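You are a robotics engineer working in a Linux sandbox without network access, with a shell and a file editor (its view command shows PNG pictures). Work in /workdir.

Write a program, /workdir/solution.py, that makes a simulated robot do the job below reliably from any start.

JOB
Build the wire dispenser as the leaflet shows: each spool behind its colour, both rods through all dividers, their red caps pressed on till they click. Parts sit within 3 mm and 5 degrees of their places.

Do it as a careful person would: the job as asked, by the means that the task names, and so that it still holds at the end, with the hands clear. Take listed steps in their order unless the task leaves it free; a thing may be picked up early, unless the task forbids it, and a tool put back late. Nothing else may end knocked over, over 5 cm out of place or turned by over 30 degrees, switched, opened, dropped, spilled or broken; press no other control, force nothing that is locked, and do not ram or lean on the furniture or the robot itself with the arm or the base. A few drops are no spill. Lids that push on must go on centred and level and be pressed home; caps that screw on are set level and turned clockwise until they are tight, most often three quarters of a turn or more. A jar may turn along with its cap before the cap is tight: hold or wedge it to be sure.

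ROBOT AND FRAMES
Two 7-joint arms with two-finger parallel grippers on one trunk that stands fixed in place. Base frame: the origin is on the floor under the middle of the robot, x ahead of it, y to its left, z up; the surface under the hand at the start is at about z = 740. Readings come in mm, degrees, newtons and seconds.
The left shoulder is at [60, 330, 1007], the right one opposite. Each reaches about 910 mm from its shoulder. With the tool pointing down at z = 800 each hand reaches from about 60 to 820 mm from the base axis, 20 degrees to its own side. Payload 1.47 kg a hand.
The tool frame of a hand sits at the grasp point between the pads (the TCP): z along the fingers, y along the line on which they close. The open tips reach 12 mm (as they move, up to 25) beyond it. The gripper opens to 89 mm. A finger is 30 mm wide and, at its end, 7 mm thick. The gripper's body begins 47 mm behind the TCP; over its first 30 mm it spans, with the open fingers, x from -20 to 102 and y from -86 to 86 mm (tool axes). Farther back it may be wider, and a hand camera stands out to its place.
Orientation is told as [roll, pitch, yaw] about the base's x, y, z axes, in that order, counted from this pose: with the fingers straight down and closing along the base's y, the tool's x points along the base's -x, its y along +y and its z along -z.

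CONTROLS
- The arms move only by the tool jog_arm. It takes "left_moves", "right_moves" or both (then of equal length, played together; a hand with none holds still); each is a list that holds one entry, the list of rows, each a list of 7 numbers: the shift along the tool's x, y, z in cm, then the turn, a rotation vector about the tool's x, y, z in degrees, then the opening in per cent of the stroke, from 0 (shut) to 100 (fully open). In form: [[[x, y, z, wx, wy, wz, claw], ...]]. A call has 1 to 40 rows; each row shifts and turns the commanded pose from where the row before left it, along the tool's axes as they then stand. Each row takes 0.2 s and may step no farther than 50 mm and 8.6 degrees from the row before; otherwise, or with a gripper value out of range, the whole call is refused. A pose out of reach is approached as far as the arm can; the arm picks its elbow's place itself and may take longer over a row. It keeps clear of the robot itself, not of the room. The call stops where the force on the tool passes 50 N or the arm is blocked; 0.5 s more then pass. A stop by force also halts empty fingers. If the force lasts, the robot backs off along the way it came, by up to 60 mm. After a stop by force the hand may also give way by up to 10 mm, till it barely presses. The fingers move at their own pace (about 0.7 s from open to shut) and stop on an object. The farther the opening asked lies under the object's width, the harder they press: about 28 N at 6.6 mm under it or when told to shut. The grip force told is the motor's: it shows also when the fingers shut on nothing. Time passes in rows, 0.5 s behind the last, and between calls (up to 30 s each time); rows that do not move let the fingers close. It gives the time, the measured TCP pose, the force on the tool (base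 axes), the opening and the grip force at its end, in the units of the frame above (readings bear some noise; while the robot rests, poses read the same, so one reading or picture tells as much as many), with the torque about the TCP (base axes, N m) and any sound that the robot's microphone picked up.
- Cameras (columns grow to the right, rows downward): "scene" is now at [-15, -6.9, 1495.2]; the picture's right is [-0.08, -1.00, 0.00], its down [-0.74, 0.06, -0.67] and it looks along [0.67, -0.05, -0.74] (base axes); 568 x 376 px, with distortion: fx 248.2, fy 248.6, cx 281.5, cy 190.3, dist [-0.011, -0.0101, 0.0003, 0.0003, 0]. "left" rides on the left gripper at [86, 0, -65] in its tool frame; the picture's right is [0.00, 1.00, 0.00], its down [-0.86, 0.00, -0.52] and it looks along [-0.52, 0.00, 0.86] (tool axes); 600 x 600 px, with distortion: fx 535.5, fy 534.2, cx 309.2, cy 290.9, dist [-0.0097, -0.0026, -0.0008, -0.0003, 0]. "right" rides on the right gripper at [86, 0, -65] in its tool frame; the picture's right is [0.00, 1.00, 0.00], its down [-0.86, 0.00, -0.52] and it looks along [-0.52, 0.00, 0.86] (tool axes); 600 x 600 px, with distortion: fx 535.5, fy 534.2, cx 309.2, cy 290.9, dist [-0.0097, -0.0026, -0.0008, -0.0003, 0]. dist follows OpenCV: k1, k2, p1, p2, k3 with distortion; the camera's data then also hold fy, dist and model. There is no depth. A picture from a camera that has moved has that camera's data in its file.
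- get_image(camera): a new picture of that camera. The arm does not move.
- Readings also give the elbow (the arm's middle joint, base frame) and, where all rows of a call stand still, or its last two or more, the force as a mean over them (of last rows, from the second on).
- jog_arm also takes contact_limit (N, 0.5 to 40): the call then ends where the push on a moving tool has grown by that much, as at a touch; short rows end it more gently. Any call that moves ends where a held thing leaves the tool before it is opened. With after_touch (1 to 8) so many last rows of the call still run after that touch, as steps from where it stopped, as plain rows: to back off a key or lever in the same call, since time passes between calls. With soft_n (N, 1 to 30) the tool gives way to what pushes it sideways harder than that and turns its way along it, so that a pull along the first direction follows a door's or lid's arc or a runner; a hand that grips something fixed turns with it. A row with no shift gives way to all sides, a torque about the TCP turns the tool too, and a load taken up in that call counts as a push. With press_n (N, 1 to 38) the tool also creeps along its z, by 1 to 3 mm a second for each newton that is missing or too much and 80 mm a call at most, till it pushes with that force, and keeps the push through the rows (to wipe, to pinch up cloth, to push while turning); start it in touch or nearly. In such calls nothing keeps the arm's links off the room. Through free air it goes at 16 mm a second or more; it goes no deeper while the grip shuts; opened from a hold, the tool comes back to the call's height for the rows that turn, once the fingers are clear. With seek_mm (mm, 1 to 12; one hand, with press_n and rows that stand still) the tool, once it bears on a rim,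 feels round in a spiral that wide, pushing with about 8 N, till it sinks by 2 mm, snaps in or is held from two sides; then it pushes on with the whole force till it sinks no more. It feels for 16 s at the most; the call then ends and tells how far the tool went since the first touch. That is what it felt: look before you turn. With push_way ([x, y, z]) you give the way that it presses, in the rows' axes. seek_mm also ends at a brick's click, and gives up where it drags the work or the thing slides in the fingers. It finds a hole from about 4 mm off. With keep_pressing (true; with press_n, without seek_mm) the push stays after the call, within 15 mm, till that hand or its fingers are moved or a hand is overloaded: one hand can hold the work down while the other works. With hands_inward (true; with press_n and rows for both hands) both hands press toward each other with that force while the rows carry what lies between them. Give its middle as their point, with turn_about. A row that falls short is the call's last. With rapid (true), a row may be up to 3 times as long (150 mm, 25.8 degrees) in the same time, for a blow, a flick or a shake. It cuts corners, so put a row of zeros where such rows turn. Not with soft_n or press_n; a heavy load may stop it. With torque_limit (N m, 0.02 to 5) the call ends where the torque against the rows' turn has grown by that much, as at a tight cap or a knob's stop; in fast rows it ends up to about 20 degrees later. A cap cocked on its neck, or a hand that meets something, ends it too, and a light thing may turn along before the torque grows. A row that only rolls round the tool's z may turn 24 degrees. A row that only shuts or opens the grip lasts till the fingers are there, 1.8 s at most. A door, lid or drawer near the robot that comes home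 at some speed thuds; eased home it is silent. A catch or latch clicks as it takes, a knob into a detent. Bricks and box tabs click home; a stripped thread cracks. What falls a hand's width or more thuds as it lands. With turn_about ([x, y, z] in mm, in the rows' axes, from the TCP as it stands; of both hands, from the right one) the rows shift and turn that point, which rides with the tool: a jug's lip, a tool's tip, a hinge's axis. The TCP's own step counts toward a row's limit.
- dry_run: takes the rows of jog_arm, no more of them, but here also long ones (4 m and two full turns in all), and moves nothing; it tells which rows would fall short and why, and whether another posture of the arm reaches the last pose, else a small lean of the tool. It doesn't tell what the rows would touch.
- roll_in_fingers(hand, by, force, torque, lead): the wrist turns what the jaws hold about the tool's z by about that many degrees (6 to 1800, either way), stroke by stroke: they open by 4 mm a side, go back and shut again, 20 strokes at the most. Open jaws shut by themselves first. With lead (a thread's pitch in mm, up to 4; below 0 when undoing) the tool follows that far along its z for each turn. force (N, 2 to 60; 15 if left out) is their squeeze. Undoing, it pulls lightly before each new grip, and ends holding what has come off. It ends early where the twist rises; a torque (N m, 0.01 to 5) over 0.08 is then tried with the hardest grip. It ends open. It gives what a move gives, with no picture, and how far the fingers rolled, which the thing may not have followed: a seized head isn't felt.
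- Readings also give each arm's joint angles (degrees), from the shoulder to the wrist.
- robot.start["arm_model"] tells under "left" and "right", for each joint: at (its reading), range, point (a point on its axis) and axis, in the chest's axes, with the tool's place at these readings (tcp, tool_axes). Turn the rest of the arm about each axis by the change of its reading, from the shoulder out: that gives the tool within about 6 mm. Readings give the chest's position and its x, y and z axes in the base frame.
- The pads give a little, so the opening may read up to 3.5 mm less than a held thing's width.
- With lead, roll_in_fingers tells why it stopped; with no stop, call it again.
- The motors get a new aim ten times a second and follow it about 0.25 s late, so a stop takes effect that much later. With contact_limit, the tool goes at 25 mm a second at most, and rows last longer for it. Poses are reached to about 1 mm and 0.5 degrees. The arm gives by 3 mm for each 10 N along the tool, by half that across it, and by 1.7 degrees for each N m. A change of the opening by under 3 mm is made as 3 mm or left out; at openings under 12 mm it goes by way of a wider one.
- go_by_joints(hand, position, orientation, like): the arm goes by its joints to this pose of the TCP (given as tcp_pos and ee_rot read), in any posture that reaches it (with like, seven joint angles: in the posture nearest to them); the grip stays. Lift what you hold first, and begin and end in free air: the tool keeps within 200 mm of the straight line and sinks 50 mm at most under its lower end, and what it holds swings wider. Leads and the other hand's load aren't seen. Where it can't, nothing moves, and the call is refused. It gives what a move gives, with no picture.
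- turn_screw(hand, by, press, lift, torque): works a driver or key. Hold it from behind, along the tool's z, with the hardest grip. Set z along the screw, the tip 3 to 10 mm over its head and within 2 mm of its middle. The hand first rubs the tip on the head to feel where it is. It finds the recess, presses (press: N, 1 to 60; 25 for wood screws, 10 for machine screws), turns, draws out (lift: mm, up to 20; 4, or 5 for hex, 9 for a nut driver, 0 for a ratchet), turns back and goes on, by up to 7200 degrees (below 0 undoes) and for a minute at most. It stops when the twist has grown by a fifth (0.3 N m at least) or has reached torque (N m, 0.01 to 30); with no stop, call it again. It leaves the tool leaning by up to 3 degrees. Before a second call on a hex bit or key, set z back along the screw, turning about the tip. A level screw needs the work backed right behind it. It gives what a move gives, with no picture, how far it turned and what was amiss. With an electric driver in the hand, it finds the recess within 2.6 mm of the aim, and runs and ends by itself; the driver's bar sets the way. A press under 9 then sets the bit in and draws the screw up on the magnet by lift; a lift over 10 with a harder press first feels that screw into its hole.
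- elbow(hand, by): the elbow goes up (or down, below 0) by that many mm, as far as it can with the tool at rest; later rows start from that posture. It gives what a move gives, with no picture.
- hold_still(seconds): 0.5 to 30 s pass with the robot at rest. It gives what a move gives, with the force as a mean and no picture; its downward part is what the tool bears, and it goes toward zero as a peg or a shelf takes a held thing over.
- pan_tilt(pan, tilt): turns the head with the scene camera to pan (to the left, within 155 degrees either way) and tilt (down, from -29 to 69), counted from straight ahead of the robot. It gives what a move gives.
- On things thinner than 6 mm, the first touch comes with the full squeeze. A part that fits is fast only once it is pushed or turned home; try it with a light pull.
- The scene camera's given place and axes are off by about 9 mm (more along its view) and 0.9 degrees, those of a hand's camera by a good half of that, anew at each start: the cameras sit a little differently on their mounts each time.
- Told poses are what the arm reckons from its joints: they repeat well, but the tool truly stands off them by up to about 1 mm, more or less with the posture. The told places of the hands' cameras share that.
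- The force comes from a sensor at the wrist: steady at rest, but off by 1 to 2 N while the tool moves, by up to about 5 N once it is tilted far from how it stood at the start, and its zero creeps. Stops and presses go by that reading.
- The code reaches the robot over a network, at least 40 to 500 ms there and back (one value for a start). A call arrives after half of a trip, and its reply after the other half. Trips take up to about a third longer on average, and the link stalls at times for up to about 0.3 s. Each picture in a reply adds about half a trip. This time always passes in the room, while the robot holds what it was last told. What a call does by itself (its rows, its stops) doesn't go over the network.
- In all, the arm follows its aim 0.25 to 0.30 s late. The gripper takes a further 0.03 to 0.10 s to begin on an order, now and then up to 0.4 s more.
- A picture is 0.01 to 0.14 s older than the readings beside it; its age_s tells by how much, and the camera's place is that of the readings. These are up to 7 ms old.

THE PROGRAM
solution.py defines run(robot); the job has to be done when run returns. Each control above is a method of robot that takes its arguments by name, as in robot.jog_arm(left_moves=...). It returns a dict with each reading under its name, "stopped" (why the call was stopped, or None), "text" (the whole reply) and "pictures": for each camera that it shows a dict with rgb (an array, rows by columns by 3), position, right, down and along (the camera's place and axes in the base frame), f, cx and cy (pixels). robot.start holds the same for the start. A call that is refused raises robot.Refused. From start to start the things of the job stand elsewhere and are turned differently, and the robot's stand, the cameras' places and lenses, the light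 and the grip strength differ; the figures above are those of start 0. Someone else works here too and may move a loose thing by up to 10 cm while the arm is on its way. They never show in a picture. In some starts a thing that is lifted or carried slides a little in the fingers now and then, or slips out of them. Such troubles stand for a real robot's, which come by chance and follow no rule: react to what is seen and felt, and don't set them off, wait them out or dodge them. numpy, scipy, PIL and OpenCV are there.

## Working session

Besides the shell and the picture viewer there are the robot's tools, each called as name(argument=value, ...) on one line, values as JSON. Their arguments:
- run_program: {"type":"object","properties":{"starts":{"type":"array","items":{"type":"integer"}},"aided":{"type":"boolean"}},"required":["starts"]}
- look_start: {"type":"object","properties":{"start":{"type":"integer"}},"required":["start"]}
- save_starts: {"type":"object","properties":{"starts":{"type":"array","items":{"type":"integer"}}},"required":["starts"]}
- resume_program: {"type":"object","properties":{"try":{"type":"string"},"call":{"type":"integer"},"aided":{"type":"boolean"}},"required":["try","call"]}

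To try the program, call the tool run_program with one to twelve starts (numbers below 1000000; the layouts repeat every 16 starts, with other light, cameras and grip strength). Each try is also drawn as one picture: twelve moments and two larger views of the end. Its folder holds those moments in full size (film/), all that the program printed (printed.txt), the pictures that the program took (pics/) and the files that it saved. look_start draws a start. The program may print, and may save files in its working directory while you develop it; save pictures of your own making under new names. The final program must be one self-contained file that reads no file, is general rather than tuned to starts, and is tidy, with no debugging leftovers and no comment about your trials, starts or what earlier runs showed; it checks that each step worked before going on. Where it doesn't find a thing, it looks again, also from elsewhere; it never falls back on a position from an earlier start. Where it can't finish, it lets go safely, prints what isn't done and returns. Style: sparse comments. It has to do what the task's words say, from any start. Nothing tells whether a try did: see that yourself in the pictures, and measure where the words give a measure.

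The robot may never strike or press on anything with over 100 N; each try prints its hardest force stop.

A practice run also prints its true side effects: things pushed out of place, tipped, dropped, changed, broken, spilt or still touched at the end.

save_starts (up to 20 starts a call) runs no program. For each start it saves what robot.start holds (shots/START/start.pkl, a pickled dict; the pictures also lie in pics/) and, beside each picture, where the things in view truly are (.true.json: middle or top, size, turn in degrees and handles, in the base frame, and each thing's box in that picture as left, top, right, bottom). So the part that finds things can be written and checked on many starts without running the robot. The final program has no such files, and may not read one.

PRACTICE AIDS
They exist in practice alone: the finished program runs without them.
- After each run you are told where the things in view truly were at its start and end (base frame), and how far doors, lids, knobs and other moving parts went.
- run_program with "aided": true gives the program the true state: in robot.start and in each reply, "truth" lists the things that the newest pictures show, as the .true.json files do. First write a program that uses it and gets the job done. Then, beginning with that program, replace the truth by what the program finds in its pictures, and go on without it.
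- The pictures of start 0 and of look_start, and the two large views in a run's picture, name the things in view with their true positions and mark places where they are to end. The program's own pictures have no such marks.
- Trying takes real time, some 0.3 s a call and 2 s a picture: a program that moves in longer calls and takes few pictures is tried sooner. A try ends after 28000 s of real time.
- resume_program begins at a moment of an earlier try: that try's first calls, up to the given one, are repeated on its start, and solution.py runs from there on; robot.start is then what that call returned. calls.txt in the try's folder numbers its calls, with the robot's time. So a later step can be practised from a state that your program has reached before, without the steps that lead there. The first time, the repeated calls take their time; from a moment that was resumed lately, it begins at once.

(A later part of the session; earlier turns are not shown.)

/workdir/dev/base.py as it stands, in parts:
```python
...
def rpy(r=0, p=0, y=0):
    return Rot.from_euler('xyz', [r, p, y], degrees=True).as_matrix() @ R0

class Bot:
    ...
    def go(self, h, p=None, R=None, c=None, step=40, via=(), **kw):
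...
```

run_program(starts=[0], aided=true)

```text
start 0: the program ran to its end; ended at 38 s after 28 calls; force stops 0; side effects: none; picture: runs/003_start0/film.png
truly, at the start (base frame, mm): plywood divider middle [698.0, 323.0, 787.0], turned -90.0 degrees; plywood divider middle [698.0, 286.0, 787.0], turned -90.0 degrees; plywood divider middle [698.0, 249.0, 787.0], turned -90.0 degrees; plywood divider middle [698.0, 211.0, 787.0], turned -90.0 degrees; plywood divider middle [698.0, 174.0, 787.0], turned -90.0 degrees; plywood divider middle [698.0, 137.0, 787.0], turned -90.0 degrees; red spool middle [699.0, -410.0, 771.0], turned 180.0 degrees; yellow spool middle [699.0, -260.0, 771.0], turned -180.0 degrees; green spool middle [699.0, -460.0, 771.0], turned -180.0 degrees; blue spool middle [699.0, -310.0, 771.0], turned -180.0 degrees; black spool middle [699.0, -360.0, 771.0], turned 180.0 degrees; locking rod middle [497.0, -355.0, 761.0], turned 0.0 degrees; locking rod middle [539.0, -355.0, 761.0], turned -180.0 degrees; rod cap middle [503.0, 200.0, 758.0], turned -173.0 degrees; rod cap middle [547.0, 200.0, 758.0], turned -173.0 degrees; dispenser base middle [588.0, -70.0, 751.0], turned -90.0 degrees
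truly, at the end (base frame, mm): plywood divider middle [698.0, 211.0, 787.0], turned -90.0 degrees; plywood divider middle [698.0, 174.0, 787.0], turned -90.0 degrees; plywood divider middle [698.0, 137.0, 787.0], turned -90.0 degrees; red spool middle [699.0, -410.0, 771.0], turned 180.0 degrees; yellow spool middle [699.0, -260.0, 771.0], turned -180.0 degrees; green spool middle [699.0, -460.0, 771.0], turned -180.0 degrees; blue spool middle [699.0, -310.0, 771.0], turned -180.0 degrees; black spool middle [699.0, -360.0, 771.0], turned 180.0 degrees; locking rod middle [497.0, -355.0, 761.0], turned 0.0 degrees; locking rod middle [539.0, -355.0, 761.0], turned -180.0 degrees; rod cap middle [503.0, 200.0, 758.0], turned -173.0 degrees; rod cap middle [547.0, 200.0, 758.0], turned -173.0 degrees; dispenser base middle [588.0, -70.0, 751.0], turned -90.0 degrees; dispenser leaflet middle [885.0, -102.0, 873.0], turned -88.0 degrees
he tool's z of: [360.0, -40.0]
chest position: [0.0, -0.1, 1006.9]
chest axes: [[1.0, -0.0001, 0.0001], [0.0001, 1.0, 0.0], [-0.0001, 0.0, 1.0]]
head pan, tilt: [-4.6, 48.1]
dict_keys(['stopped', 'text', 'time_s', 'left_tcp_pos', 'left_ee_rot', 'left_ft_force', 'left_torque', 'left_opening', 'left_grip_force', 'left_joint angles', 'left_elbow', 'right_tcp_pos', 'right_ee_rot', 'right_ft_force', 'right_torque', 'right_opening', 'right_grip_force', 'right_joint angles', 'right_elbow', "right joints allow a turn about the tool's z of", 'chest position', 'chest axes', 'head pan, tilt', 'truth', 'pictures'])
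left go [560  60 980] -> [560.6, 59.4, 980.6] [0.3, -44.8, -0.2] F [1.1, 0.4, 1.4] T [-0.04, 0.25, -0.03] op 88.8 0.0 t 3.6 None
taken
dict_keys(['stopped', 'text', 'taken', 'truth', 'pictures'])
left go [700  70 950] -> [700.3, 70.3, 949.7] [-0.3, -45.0, 0.3] F [0.6, 0.4, 1.3] T [-0.05, 0.2, -0.04] op 88.8 0.0 t 5.7 None
left go [700 -70 950] -> [700.0, -69.5, 950.4] [-0.3, -45.1, 0.3] F [0.5, 0.2, 1.4] T [-0.02, 0.21, -0.01] op 88.8 0.1 t 8.5 None
left go [700  70 870] -> [699.2, 69.8, 870.1] [0.3, -45.3, -0.3] F [0.3, 0.5, 1.2] T [-0.05, 0.15, -0.03] op 88.8 0.1 t 10.8 None
left go [700 -70 870] -> [699.8, -69.5, 869.9] [0.2, -44.8, -0.2] F [0.6, 0.3, 1.3] T [-0.02, 0.21, -0.03] op 88.8 0.1 t 13.0 None
left go [560 -70 860] -> [560.2, -69.7, 861.4] [-0.2, 0.0, -0.2] F [0.1, 0.1, 0.0] T [-0.01, 0.01, -0.01] op 88.8 0.1 t 15.5 None
left go [560  60 900] -> [559.3, 60.1, 899.4] [0.1, 0.0, 0.3] F [0.2, -0.1, 0.4] T [0.01, 0.03, 0.0] op 88.8 0.1 t 17.6 None
left go [660 230 890] -> [661.5, 230.7, 889.5] [0.0, 0.0, -0.2] F [-0.4, 0.2, -0.3] T [-0.02, -0.06, 0.0] op 88.8 0.0 t 19.6 None
left go [680  90 850] -> [679.6, 89.3, 850.4] [0.1, 0.2, 90.4] F [-0.4, 0.3, -0.4] T [-0.05, -0.05, 0.0] op 88.8 0.1 t 23.4 None
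left go [520 200 830] -> [520.7, 200.8, 830.0] [0.0, 0.2, -0.2] F [-0.1, 0.4, 0.1] T [-0.05, -0.02, 0.0] op 88.8 0.2 t 27.0 None
left go [520 200 800] -> [519.2, 198.8, 799.9] [0.0, 0.0, 89.8] F [-0.3, 0.0, -0.2] T [0.0, -0.05, 0.01] op 88.8 0.0 t 31.4 None
right go [ 510 -355  860] -> [509.3, -355.1, 860.3] [0.0, 0.1, 0.1] F [0.4, -0.2, 0.0] T [0.03, 0.06, -0.01] op 88.8 0.1 t 33.6 None
right go [ 690 -360  860] -> [690.9, -359.9, 860.1] [0.1, 0.4, 0.0] F [0.2, 0.2, 0.2] T [-0.03, 0.01, 0.01] op 88.8 0.1 t 35.9 None
right go [ 690 -260  830] -> [690.2, -260.7, 830.1] [-0.2, -0.4, -0.2] F [0.3, -0.2, -0.2] T [0.01, 0.04, -0.01] op 88.8 0.2 t 37.7 None
```

```bash
cd /workdir; ls runs/003_start0 runs/003_start0/pics; cut -c1-400 runs/003_start0/printed.txt | sed -n 2,30p; head -c 1500 runs/003_start0/printed.txt; cat runs/003_start0/calls.txt | head -8
```

```text
runs/003_start0:
calls.txt
film
film.png
pics
printed.txt
solution.py

runs/003_start0/pics:
000_left.json
000_left.png
000_right.json
000_right.png
000_scene.json
000_scene.png
003_left.json
003_left.png
006_left.json
006_left.png
008_left.json
008_left.png
011_left.json
011_left.png
013_left.json
013_left.png
015_left.json
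015_left.png
019_left.json
019_left.png
022_left.json
022_left.png
024_left.json
024_left.png
027_left.json
027_left.png
029_right.json
029_right.png
031_right.json
031_right.png
034_right.json
034_right.png
right go [ 450 -400 1000] -> [449.3, -400.3, 999.9] [0.1, -0.3, 0.0] F [-0.2, 0.0, -0.2] T [0.01, -0.01, -0.01] op 88.8 0.2 t 1.6 None
time_s: 1.6
left_tcp_pos: [386.2, 66.4, 1083.4]
left_ee_rot: [0.0, 0.0, 0.0]
left_ft_force: [-0.3, 0.4, -0.2]
left_torque: [-0.06, -0.04, 0.0]
left_opening: 88.8
left_grip_force: 0.0
left_joint angles: [40.0, -11.5, -0.9, 110.1, -0.2, 81.4, -140.9]
left_elbow: [55.0, 335.0, 1305.0]
right_tcp_pos: [449.3, -400.3, 999.9]
right_ee_rot: [0.1, -0.3, 0.0]
right_ft_force: [-0.2, 0.0, -0.2]
right_torque: [0.01, -0.01, -0.01]
right_opening: 88.8
right_grip_force: 0.2
right_joint angles: [76.6, -53.5, -62.7, 123.9, -45.7, 88.2, -151.0]
right_elbow: [53.9, -555.9, 1201.0]
right joints allow a turn about the tool's z of: [360.0, -40.0]
chest position: [0.0, -0.1, 1006.9]
chest axes: [[1.0, -0.0001, 0.0001], [0.0001, 1.0, 0.0], [-0.0001, 0.0, 1.0]]
head pan, tilt: [-4.6, 48.1]
dict_keys(['stopped', 'text', 'time_s', 'left_tcp_pos', 'left_ee_rot', 'left_ft_force', 'left_torque', 'left_opening', 'left_grip_force', 'left_joint angles', 'left_elbow', 'right_tcp_pos', 'right_ee_rot', 'right_ft_force', 'right_torque', 'right_opening', 'right_grip_force', 'right_joint angles', 'right_elbow', "right joints allow a turn about the tool's z of", 'chest position', 'chest axes', 'he
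left go [560  60 980] -> [560.6, 59.4, 980.6] [0.3, -44.8, -0.2] F [1.1, 0.4, 1.4] T [-0.04, 0.25, -0.03] op 88.8 0.0 t 3.6 None
taken
dict_keys(['stopped', 'text', 'taken', 'truth', 'pictures'])
left go [700  70 950] -> [700.3, 70.3, 949.7] [-0.3, -45.0, 0.3] F [0.6, 0.4, 1.3] T [-0.05, 0.2, -0.04] op 88.8 0.0 t 5.7 None
left go [700 -70 950] -> [700.0, -69.5, 950.4] [-0.3, -45.1, 0.3] F [0.5, 0.2, 1.4] T [-0.02, 0.21, -0.01] op 88.8 0.1 t 8.5 None
left go [700  70 870] -> [699.2, 69.8, 870.1] [0.3, -45.3, -0.3] F [0.3, 0.5, 1.2] T [-0.05, 0.15, -0.03] op 88.8 0.1 t 10.8 None
[{'name': 'plywood divider', 'centre': [698.0, 323.0, 787.0], 'size': [8.0, 84.0, 82.0], 'yaw': -90.0, 'tilt': 0, 'foot_top_z': [746.0, 828.0]}, {'name': 'plywood divider', 'centre': [698.0, 286.0, 787.0], 'size': [8.0, 84.0, 82.0], 'yaw': -90.0, 'tilt': 0, 'foot_top_z': [746.0, 828.0]}, {'name': 'plywood divider', 'centre': [698.0, 249.0, 787.0], 'size': [8.0, 84.0, 82.0], 'yaw': -90.0, 'tilt': 0, 'foot_top_z': [746.0, 828.0]}, {'name': 'plywood divider', 'centre': [698.0, 211.0, 787.0], 'size': [8.0, 84.0, 82.0], 'yaw': -90.0, 'tilt': 0, 'foot_top_z': [746.0, 828.0]}, {'name': 'plywood divider', 'centre': [698.0, 174.0, 787.0], 'size': [8.0, 84.0, 82.0], 'yaw': -90.0, 'tilt': 0, 'foot_top_z': [746.0, 828.0]}, {'name': 'plywood divider', 'centre': [698.0, 137.0, 787.0], 'size': [8.0, 84.0, 82.0], 'yaw': -90.0, 'tilt': 0, 'foot_top_z': [746.0, 828.0]}, {'name': 'red spool', 'centre': [699.0, -410.0, 771.0], 'size': [50.0, 50.0, 34.0], 'yaw': 180.0, 'tilt': 90, 'foot_top_z': [745.0, 797.0]}, {'name': 'yellow spool', 'centre': [699.0, -260.0, 771.0], 'size': [50.0, 50.0, 34.0], 'yaw': -180.0, 'tilt': 90, 'foot_top_z': [745.0, 797.0]}, {'name': 'green spool', 'centre': [699.0, -460.0, 771.0], 'size':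 [50.0, 50.0, 34.0], 'yaw': -180.0, 'tilt': 90, 'foot_top_z': [745.0, 797.0]}, {'name': 'blue spool', 'centre': [699.0, -310.0, 771.0], 'size': [50.0, 50.0, 34.0], 'yaw': -180.0, 'tilt': 90, 'foot_top_z': [745.0, 797.0]}, {'name': 'black spool', 'centre': [699.0, -360.0, 771.0], 'siz1 1.6 s jog_arm
2 3.6 s jog_arm
3 3.9 s get_image
4 5.7 s jog_arm
5 5.9 s get_image
6 8.5 s jog_arm
7 8.8 s get_image
8 10.8 s jog_arm
```

View /workdir/runs/003_start0/film.png

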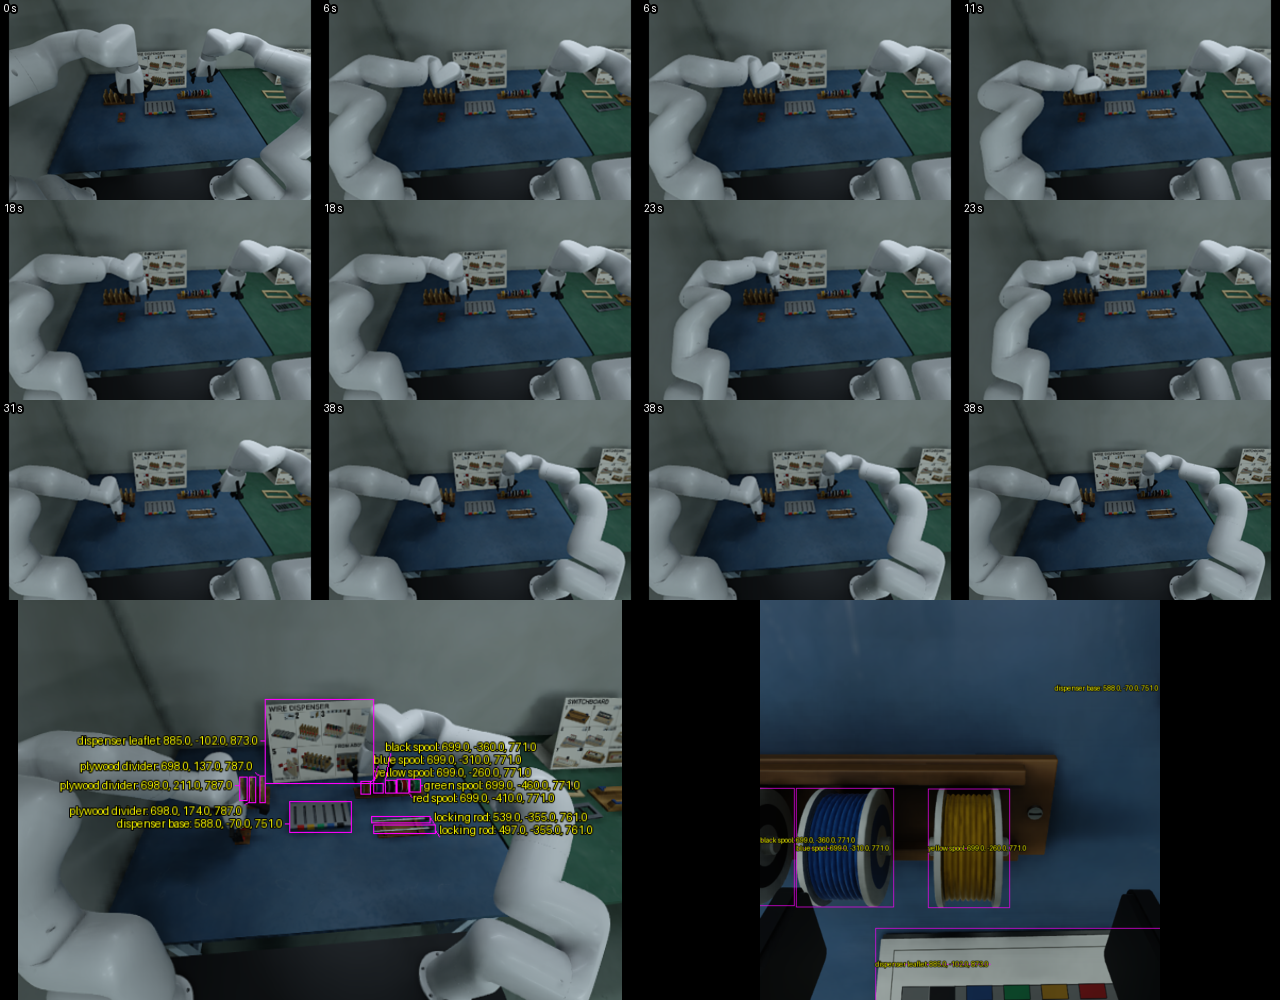

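```bash
cd /workdir; cat > dev/mont.py <<'EOF'
import sys,cv2,numpy as np
# usage: mont.py out cols scale files...   (hand pictures are turned upright)
out,cols,sc=sys.argv[1],int(sys.argv[2]),float(sys.argv[3])
ims=[]
for f in sys.argv[4:]:
    im=cv2.imread(f)
    if im.shape[0]==600 and im.shape[1]==600: im=im[::-1,::-1].copy()
    g=np.percentile(im,99.5); im=(np.clip(im/g,0,1)**0.75*255).astype(np.uint8)
    im=cv2.resize(im,None,fx=sc,fy=sc,interpolation=cv2.INTER_CUBIC if sc>1 else cv2.INTER_AREA)
    cv2.putText(im,f.split('/')[-1],(4,14),0,0.45,(0,255,255),1)
    ims.append(im)
H=max(i.shape[0] for i in ims);W=max(i.shape[1] for i in ims)
ims=[cv2.copyMakeBorder(i,0,H-i.shape[0],0,W-i.shape[1],0) for i in ims]
while len(ims)%cols: ims.append(ims[0]*0)
cv2.imwrite(out,np.vstack([np.hstack(ims[i:i+cols]) for i in range(0,len(ims),cols)]))
EOF
P=runs/003_start0/pics; python3 dev/mont.py pics/m1.png 2 1.3 $P/003_left.png $P/008_left.png $P/011_left.png $P/013_left.png;  python3 dev/mont.py pics/m2.png 2 1.3 $P/015_left.png $P/019_left.png $P/022_left.png $P/024_left.png; python3 dev/mont.py pics/m3.png 2 1.3 $P/027_left.png $P/029_right.png $P/031_right.png $P/034_right.png
```

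```text
(no output)
```

View /workdir/pics/m1.png

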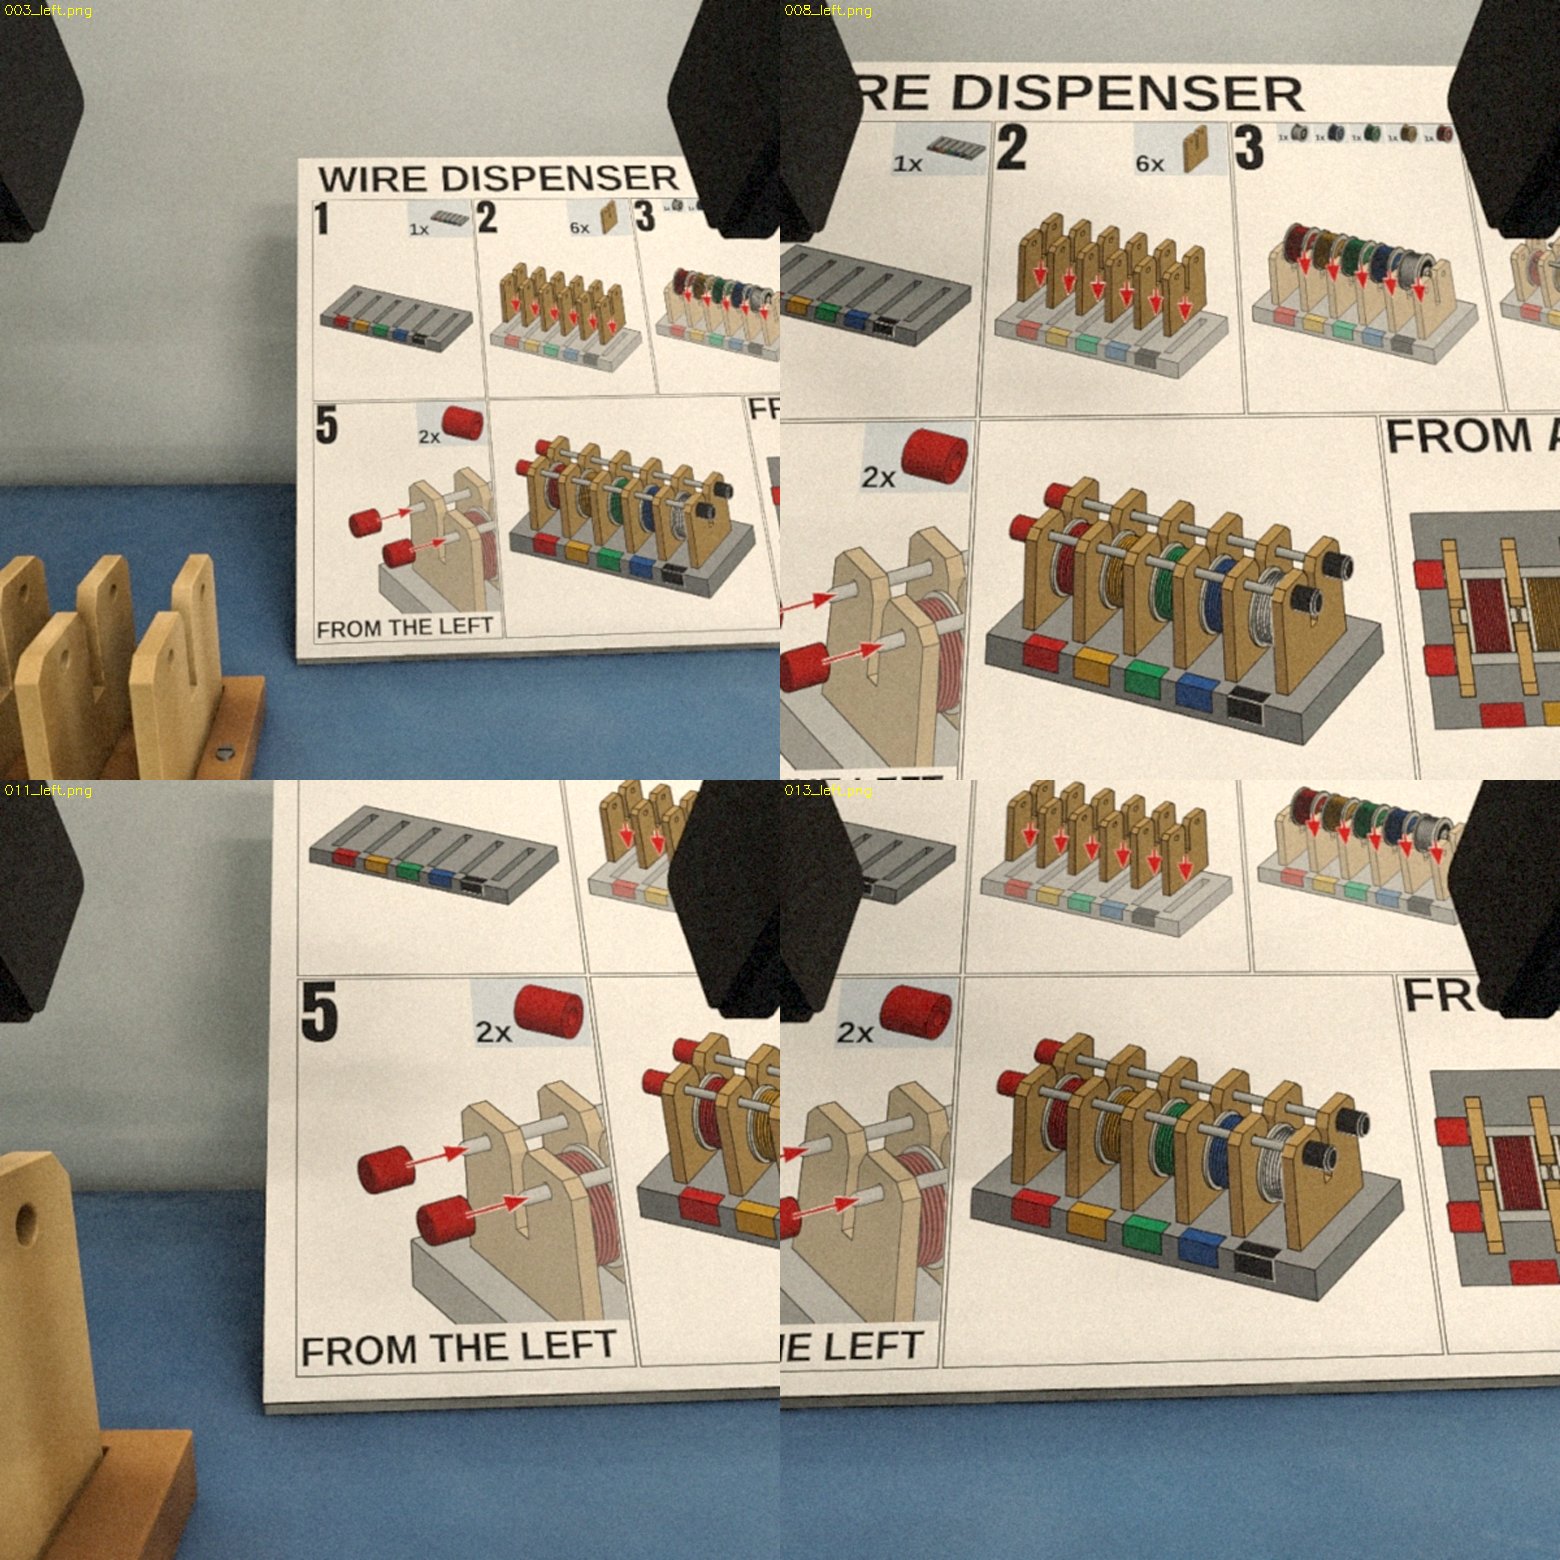

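View /workdir/pics/m2.png

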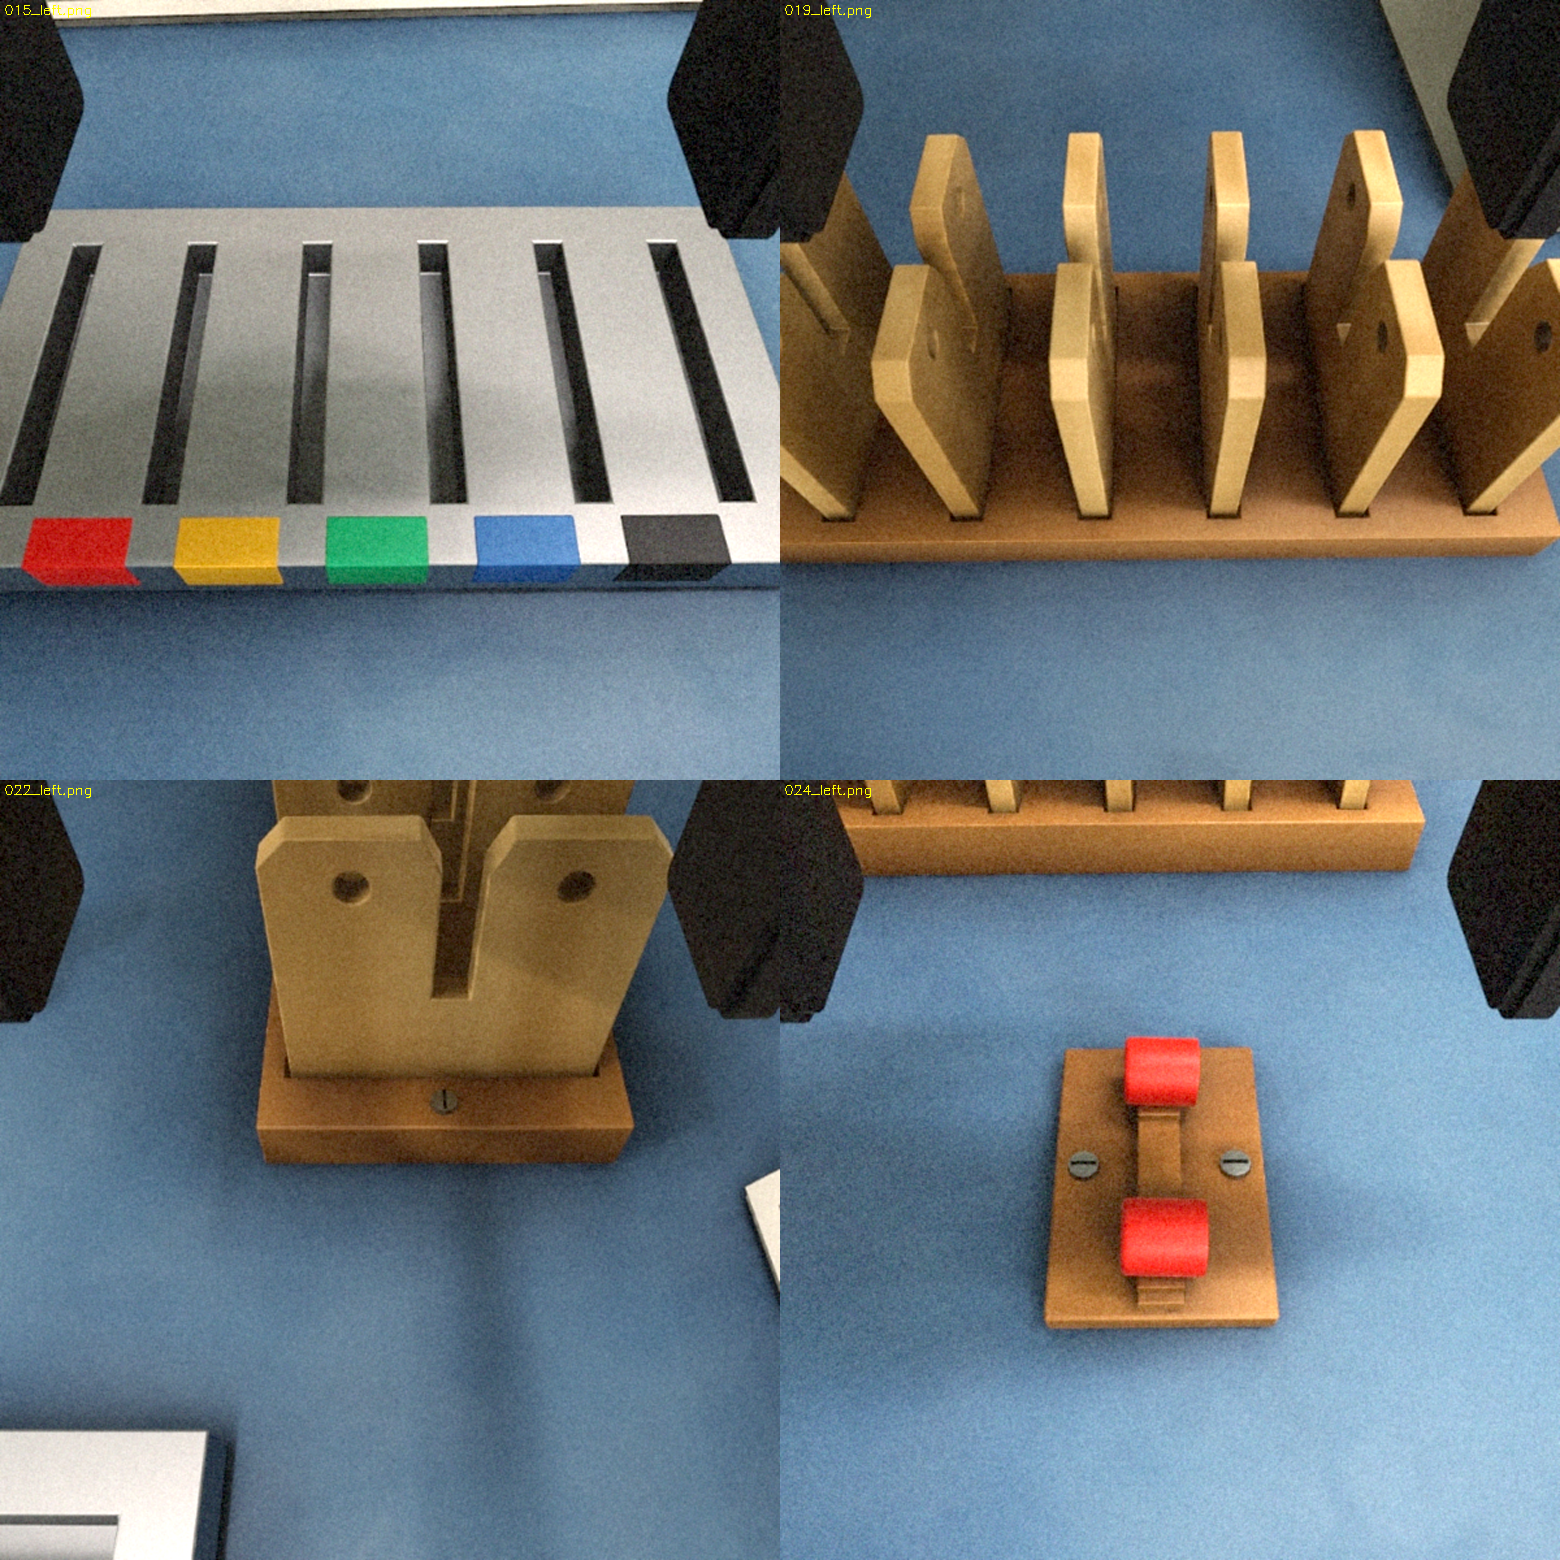

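View /workdir/pics/m3.png

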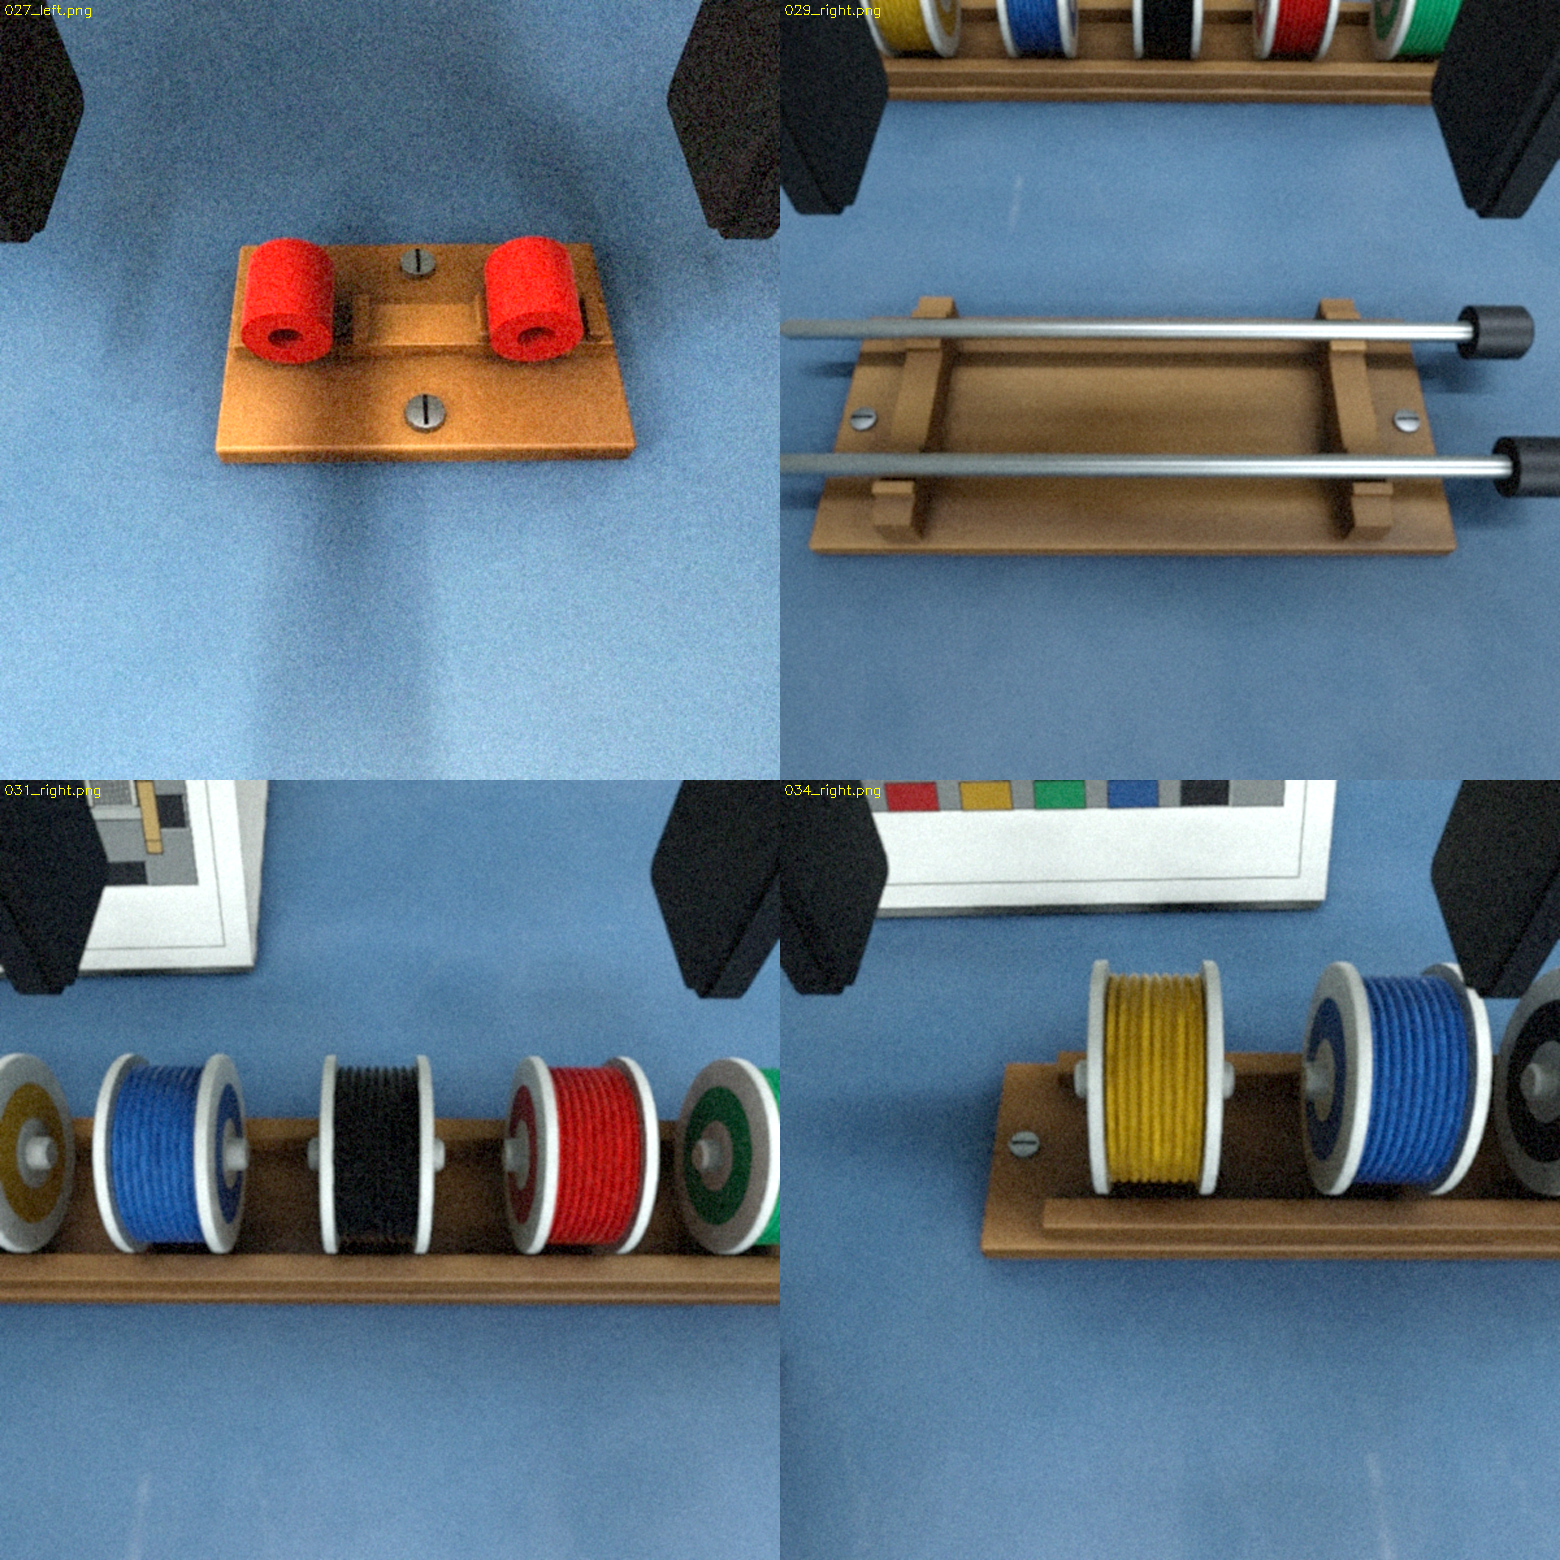

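```bash
cd /workdir; cat > dev/e2.py <<'EOF'
import pickle
def run(robot):
    b = Bot(robot)
    S = []
    def look(c, tag):
        L = b.look(c); S.append((tag, c, b.last, L['pictures'][c])); print(len(S)-1, tag, c)
    b.go('left', [450, 250, 1000], rpy())
    b.go('right', [690, -190, 950], rpy(0, -45, 0)); look('right', 'leaf')
    b.go('right', [560, -300, 920], rpy(0, 0, 0))
    for h, sgn in (('right', 1), ('left', -1)):
        for p, o in [([560, -70, 900], (0,0,0)), ([600, -70, 860], (0,15,0)), ([570, -130, 870], (0,0,45*sgn)), ([590, -80, 890], (0,0,90*sgn)), ([570, -10, 870], (0,0,-30*sgn)), ([560,-70,860],(25,0,0)), ([560,-70,860],(-25,0,0)), ([570,-70,830],(0,-20,0))]:
            b.go(h, p, rpy(*o)); b.last = robot.hold_still(seconds=0.5); look(h, 'base')
        if h == 'right':
            b.go('right', [600, -245, 830], rpy(0, 0, 0), via=[([560, -200, 900], rpy(), None)]); 
            b.go('right', [530, -245, 810], rpy(0, 0, 0)); look('right', 'rodtip')
            b.go('right', [530, -440, 810], rpy(0, 0, 0)); look('right', 'rodhead')
            b.go('right', [560, -440, 900], rpy(0, 0, 0))
            b.go('right', [700, -460, 830], rpy(0, 0, 90)); look('right', 'spool')
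            b.go('right', [450, -400, 950], rpy(0, 0, 0), via=[([600, -460, 950], None, None)])
    b.go('left', [560, 60, 900], rpy(0, 0, 0))
    b.go('left', [698, 100, 870], rpy(0, 0, 90)); look('left', 'div')
    b.go('left', [698, 100, 830], rpy(0, -25, 90)); look('left', 'div')
    b.go('left', [520, 160, 830], rpy(0, 0, 90), via=[([600, 100, 900], None, None)]);
    b.go('left', [525, 170, 780], rpy(0, -25, 90)); look('left', 'cap')
    b.go('left', [500, 100, 950], rpy(0, 0, 0), via=[([500, 100, 900], None, None)])
    b.go('right', [500, -130, 900], rpy(0, 0, 0))
    b.go('left', [500, 30, 930], rpy(0, -55, -90)); look('left', 'grip side open')
    b.go('right', [500, -130, 900], rpy(0, 0, 0), 58); look('left', 'grip side 58')
    b.go('right', [500, -130, 900], rpy(0, 0, 90), 58); look('left', 'grip front 58')
    b.go('right', None, None, 100); look('left', 'grip front 100')
    b.go('right', None, None, 25); look('left', 'grip front 25'); look('right', 'own 25')
    b.go('right', None, None, 9); look('left', 'grip front 9'); look('right', 'own 9')
    pickle.dump(S, open('e2.pkl', 'wb'))
EOF
cat dev/base.py dev/e2.py > solution.py
```

```text
(no output)
```

run_program(starts=[0])

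```text
start 0: the program ran to its end; ended at 112 s after 85 calls; force stops 0; side effects: none; picture: runs/004_start0/film.png
truly, at the start (base frame, mm): plywood divider middle [698.0, 323.0, 787.0], turned -90.0 degrees; plywood divider middle [698.0, 286.0, 787.0], turned -90.0 degrees; plywood divider middle [698.0, 249.0, 787.0], turned -90.0 degrees; plywood divider middle [698.0, 211.0, 787.0], turned -90.0 degrees; plywood divider middle [698.0, 174.0, 787.0], turned -90.0 degrees; plywood divider middle [698.0, 137.0, 787.0], turned -90.0 degrees; red spool middle [699.0, -410.0, 771.0], turned 180.0 degrees; yellow spool middle [699.0, -260.0, 771.0], turned -180.0 degrees; green spool middle [699.0, -460.0, 771.0], turned -180.0 degrees; blue spool middle [699.0, -310.0, 771.0], turned -180.0 degrees; black spool middle [699.0, -360.0, 771.0], turned 180.0 degrees; locking rod middle [497.0, -355.0, 761.0], turned 0.0 degrees; locking rod middle [539.0, -355.0, 761.0], turned -180.0 degrees; rod cap middle [503.0, 200.0, 758.0], turned -173.0 degrees; rod cap middle [547.0, 200.0, 758.0], turned -173.0 degrees; dispenser base middle [588.0, -70.0, 751.0], turned -90.0 degrees
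truly, at the end (base frame, mm): plywood divider middle [698.0, 323.0, 787.0], turned -90.0 degrees; plywood divider middle [698.0, 286.0, 787.0], turned -90.0 degrees; plywood divider middle [698.0, 249.0, 787.0], turned -90.0 degrees; plywood divider middle [698.0, 211.0, 787.0], turned -90.0 degrees; plywood divider middle [698.0, 137.0, 787.0], turned -90.0 degrees; red spool middle [699.0, -410.0, 771.0], turned 180.0 degrees; yellow spool middle [699.0, -260.0, 771.0], turned -180.0 degrees; green spool middle [699.0, -460.0, 771.0], turned -180.0 degrees; blue spool middle [699.0, -310.0, 771.0], turned -180.0 degrees; black spool middle [699.0, -360.0, 771.0], turned 180.0 degrees; locking rod middle [497.0, -355.0, 761.0], turned 0.0 degrees; locking rod middle [539.0, -355.0, 761.0], turned -180.0 degrees; rod cap middle [503.0, 200.0, 758.0], turned -173.0 degrees; dispenser base middle [588.0, -70.0, 751.0], turned -90.0 degrees; dispenser leaflet middle [885.0, -102.0, 873.0], turned -88.0 degrees
4, -0.1] T [0.07, -0.02, -0.01] op 88.8 0.0 t 64.8 None
16 base left
left go [560 -70 860] -> [560.2, -69.9, 860.1] [24.7, 0.3, 0.2] F [0.6, -0.3, -0.5] T [0.09, 0.08, 0.03] op 88.8 0.1 t 69.1 None
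17 base left
left go [560 -70 860] -> [560.2, -71.3, 859.6] [-24.7, -0.3, -0.1] F [-0.4, 0.8, 0.2] T [-0.1, -0.05, 0.03] op 88.8 0.1 t 73.8 None
18 base left
left go [570 -70 830] -> [569.7, -69.7, 830.4] [-0.2, -19.6, 0.1] F [0.1, 0.5, 0.1] T [-0.06, 0.03, -0.02] op 88.8 0.1 t 77.2 None
19 base left
left go [560  60 900] -> [559.6, 60.4, 900.1] [0.1, -0.5, 0.0] F [0.1, 0.2, -0.3] T [-0.02, 0.01, 0.0] op 88.8 0.1 t 80.7 None
left go [698 100 870] -> [697.4, 99.5, 869.5] [0.1, 0.1, 89.9] F [0.2, 0.1, 0.3] T [-0.02, 0.02, 0.0] op 88.8 0.1 t 83.9 None
20 div left
left go [698 100 830] -> [697.5, 99.4, 831.2] [-0.4, -25.1, 90.1] F [0.8, -0.4, -0.2] T [0.08, 0.11, 0.04] op 88.8 0.0 t 87.2 None
21 div left
left go [520 160 830] -> [519.2, 158.8, 830.9] [0.2, 0.0, 90.1] F [-0.8, -1.0, 0.1] T [0.11, -0.09, -0.01] op 88.8 0.2 t 90.0 None
left go [525 170 780] -> [525.7, 171.5, 779.8] [0.3, -25.1, 89.9] F [0.3, -0.8, -0.6] T [0.15, 0.06, 0.02] op 88.8 0.1 t 91.7 None
22 cap left
left go [500 100 950] -> [500.3, 100.6, 950.3] [-0.3, -0.1, -0.2] F [0.0, 0.5, 0.0] T [-0.06, 0.01, 0.0] op 88.8 0.0 t 96.1 None
right go [ 500 -130  900] -> [500.6, -129.2, 900.5] [0.0, -0.4, -0.2] F [0.0, 0.3, -0.2] T [-0.04, -0.01, 0.0] op 88.8 0.0 t 98.8 None
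left go [500  30 930] -> [500.0, 78.5, 945.1] [-9.4, -14.2, -22.8] F [-0.1, 0.4, 0.2] T [-0.05, -0.01, -0.01] op 88.8 0.1 t 100.6 stopped in row 6 (left hand): the arm was blocked (forearm on something outside); the commanded pose is now the measured one
23 grip side open left
right go [ 500 -130  900] -> [499.3, -129.9, 899.8] [0.3, 0.1, -0.1] F [0.1, 0.2, 0.1] T [-0.04, 0.01, 0.0] op 51.9 0.1 t 102.0 None
24 grip side 58 left
right go [ 500 -130  900] -> [499.3, -129.9, 900.0] [-0.1, 0.1, 69.6] F [0.0, 0.6, -0.4] T [-0.1, 0.0, 0.01] op 51.9 0.0 t 105.2 None
25 grip front 58 left
right go None -> [499.7, -129.5, 900.1] [-0.2, 0.2, 69.4] F [0.1, 0.3, -0.1] T [-0.05, 0.01, 0.01] op 88.8 0.1 t 107.0 None
26 grip front 100 left
right go None -> [499.6, -129.9, 900.0] [-0.2, 0.2, 69.4] F [0.2, 0.3, -0.1] T [-0.05, 0.02, 0.0] op 22.4 0.0 t 109.0 None
27 grip front 25 left
28 own 25 right
right go None -> [499.6, -130.2, 899.9] [-0.1, 0.2, 69.4] F [0.2, 0.3, 0.0] T [-0.05, 0.02, 0.01] op 7.1 0.0 t 111.0 None
29 grip front 9 left
30 own 9 right
```

```bash
cd /workdir; ls runs/*/ | tail -12; ls runs/004_start0/pics/*.png | tr '\n' ' '
```

```text
pics
printed.txt
solution.py

runs/004_start0/:
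calls.txt
e2.pkl
film
film.png
pics
printed.txt
solution.py
runs/004_start0/pics/000_left.png runs/004_start0/pics/000_right.png runs/004_start0/pics/000_scene.png runs/004_start0/pics/003_right.png runs/004_start0/pics/008_right.png runs/004_start0/pics/012_right.png runs/004_start0/pics/015_right.png runs/004_start0/pics/019_right.png runs/004_start0/pics/023_right.png runs/004_start0/pics/026_right.png runs/004_start0/pics/030_right.png runs/004_start0/pics/034_right.png runs/004_start0/pics/038_right.png runs/004_start0/pics/040_right.png runs/004_start0/pics/044_right.png runs/004_start0/pics/049_left.png runs/004_start0/pics/052_left.png runs/004_start0/pics/056_left.png runs/004_start0/pics/059_left.png runs/004_start0/pics/063_left.png runs/004_start0/pics/067_left.png runs/004_start0/pics/070_left.png runs/004_start0/pics/074_left.png runs/004_start0/pics/078_left.png runs/004_start0/pics/080_left.png runs/004_start0/pics/084_left.png runs/004_start0/pics/089_left.png runs/004_start0/pics/092_left.png runs/004_start0/pics/094_left.png runs/004_start0/pics/096_left.png runs/004_start0/pics/099_left.png runs/004_start0/pics/100_right.png runs/004_start0/pics/102_left.png runs/004_start0/pics/103_right.png 
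```

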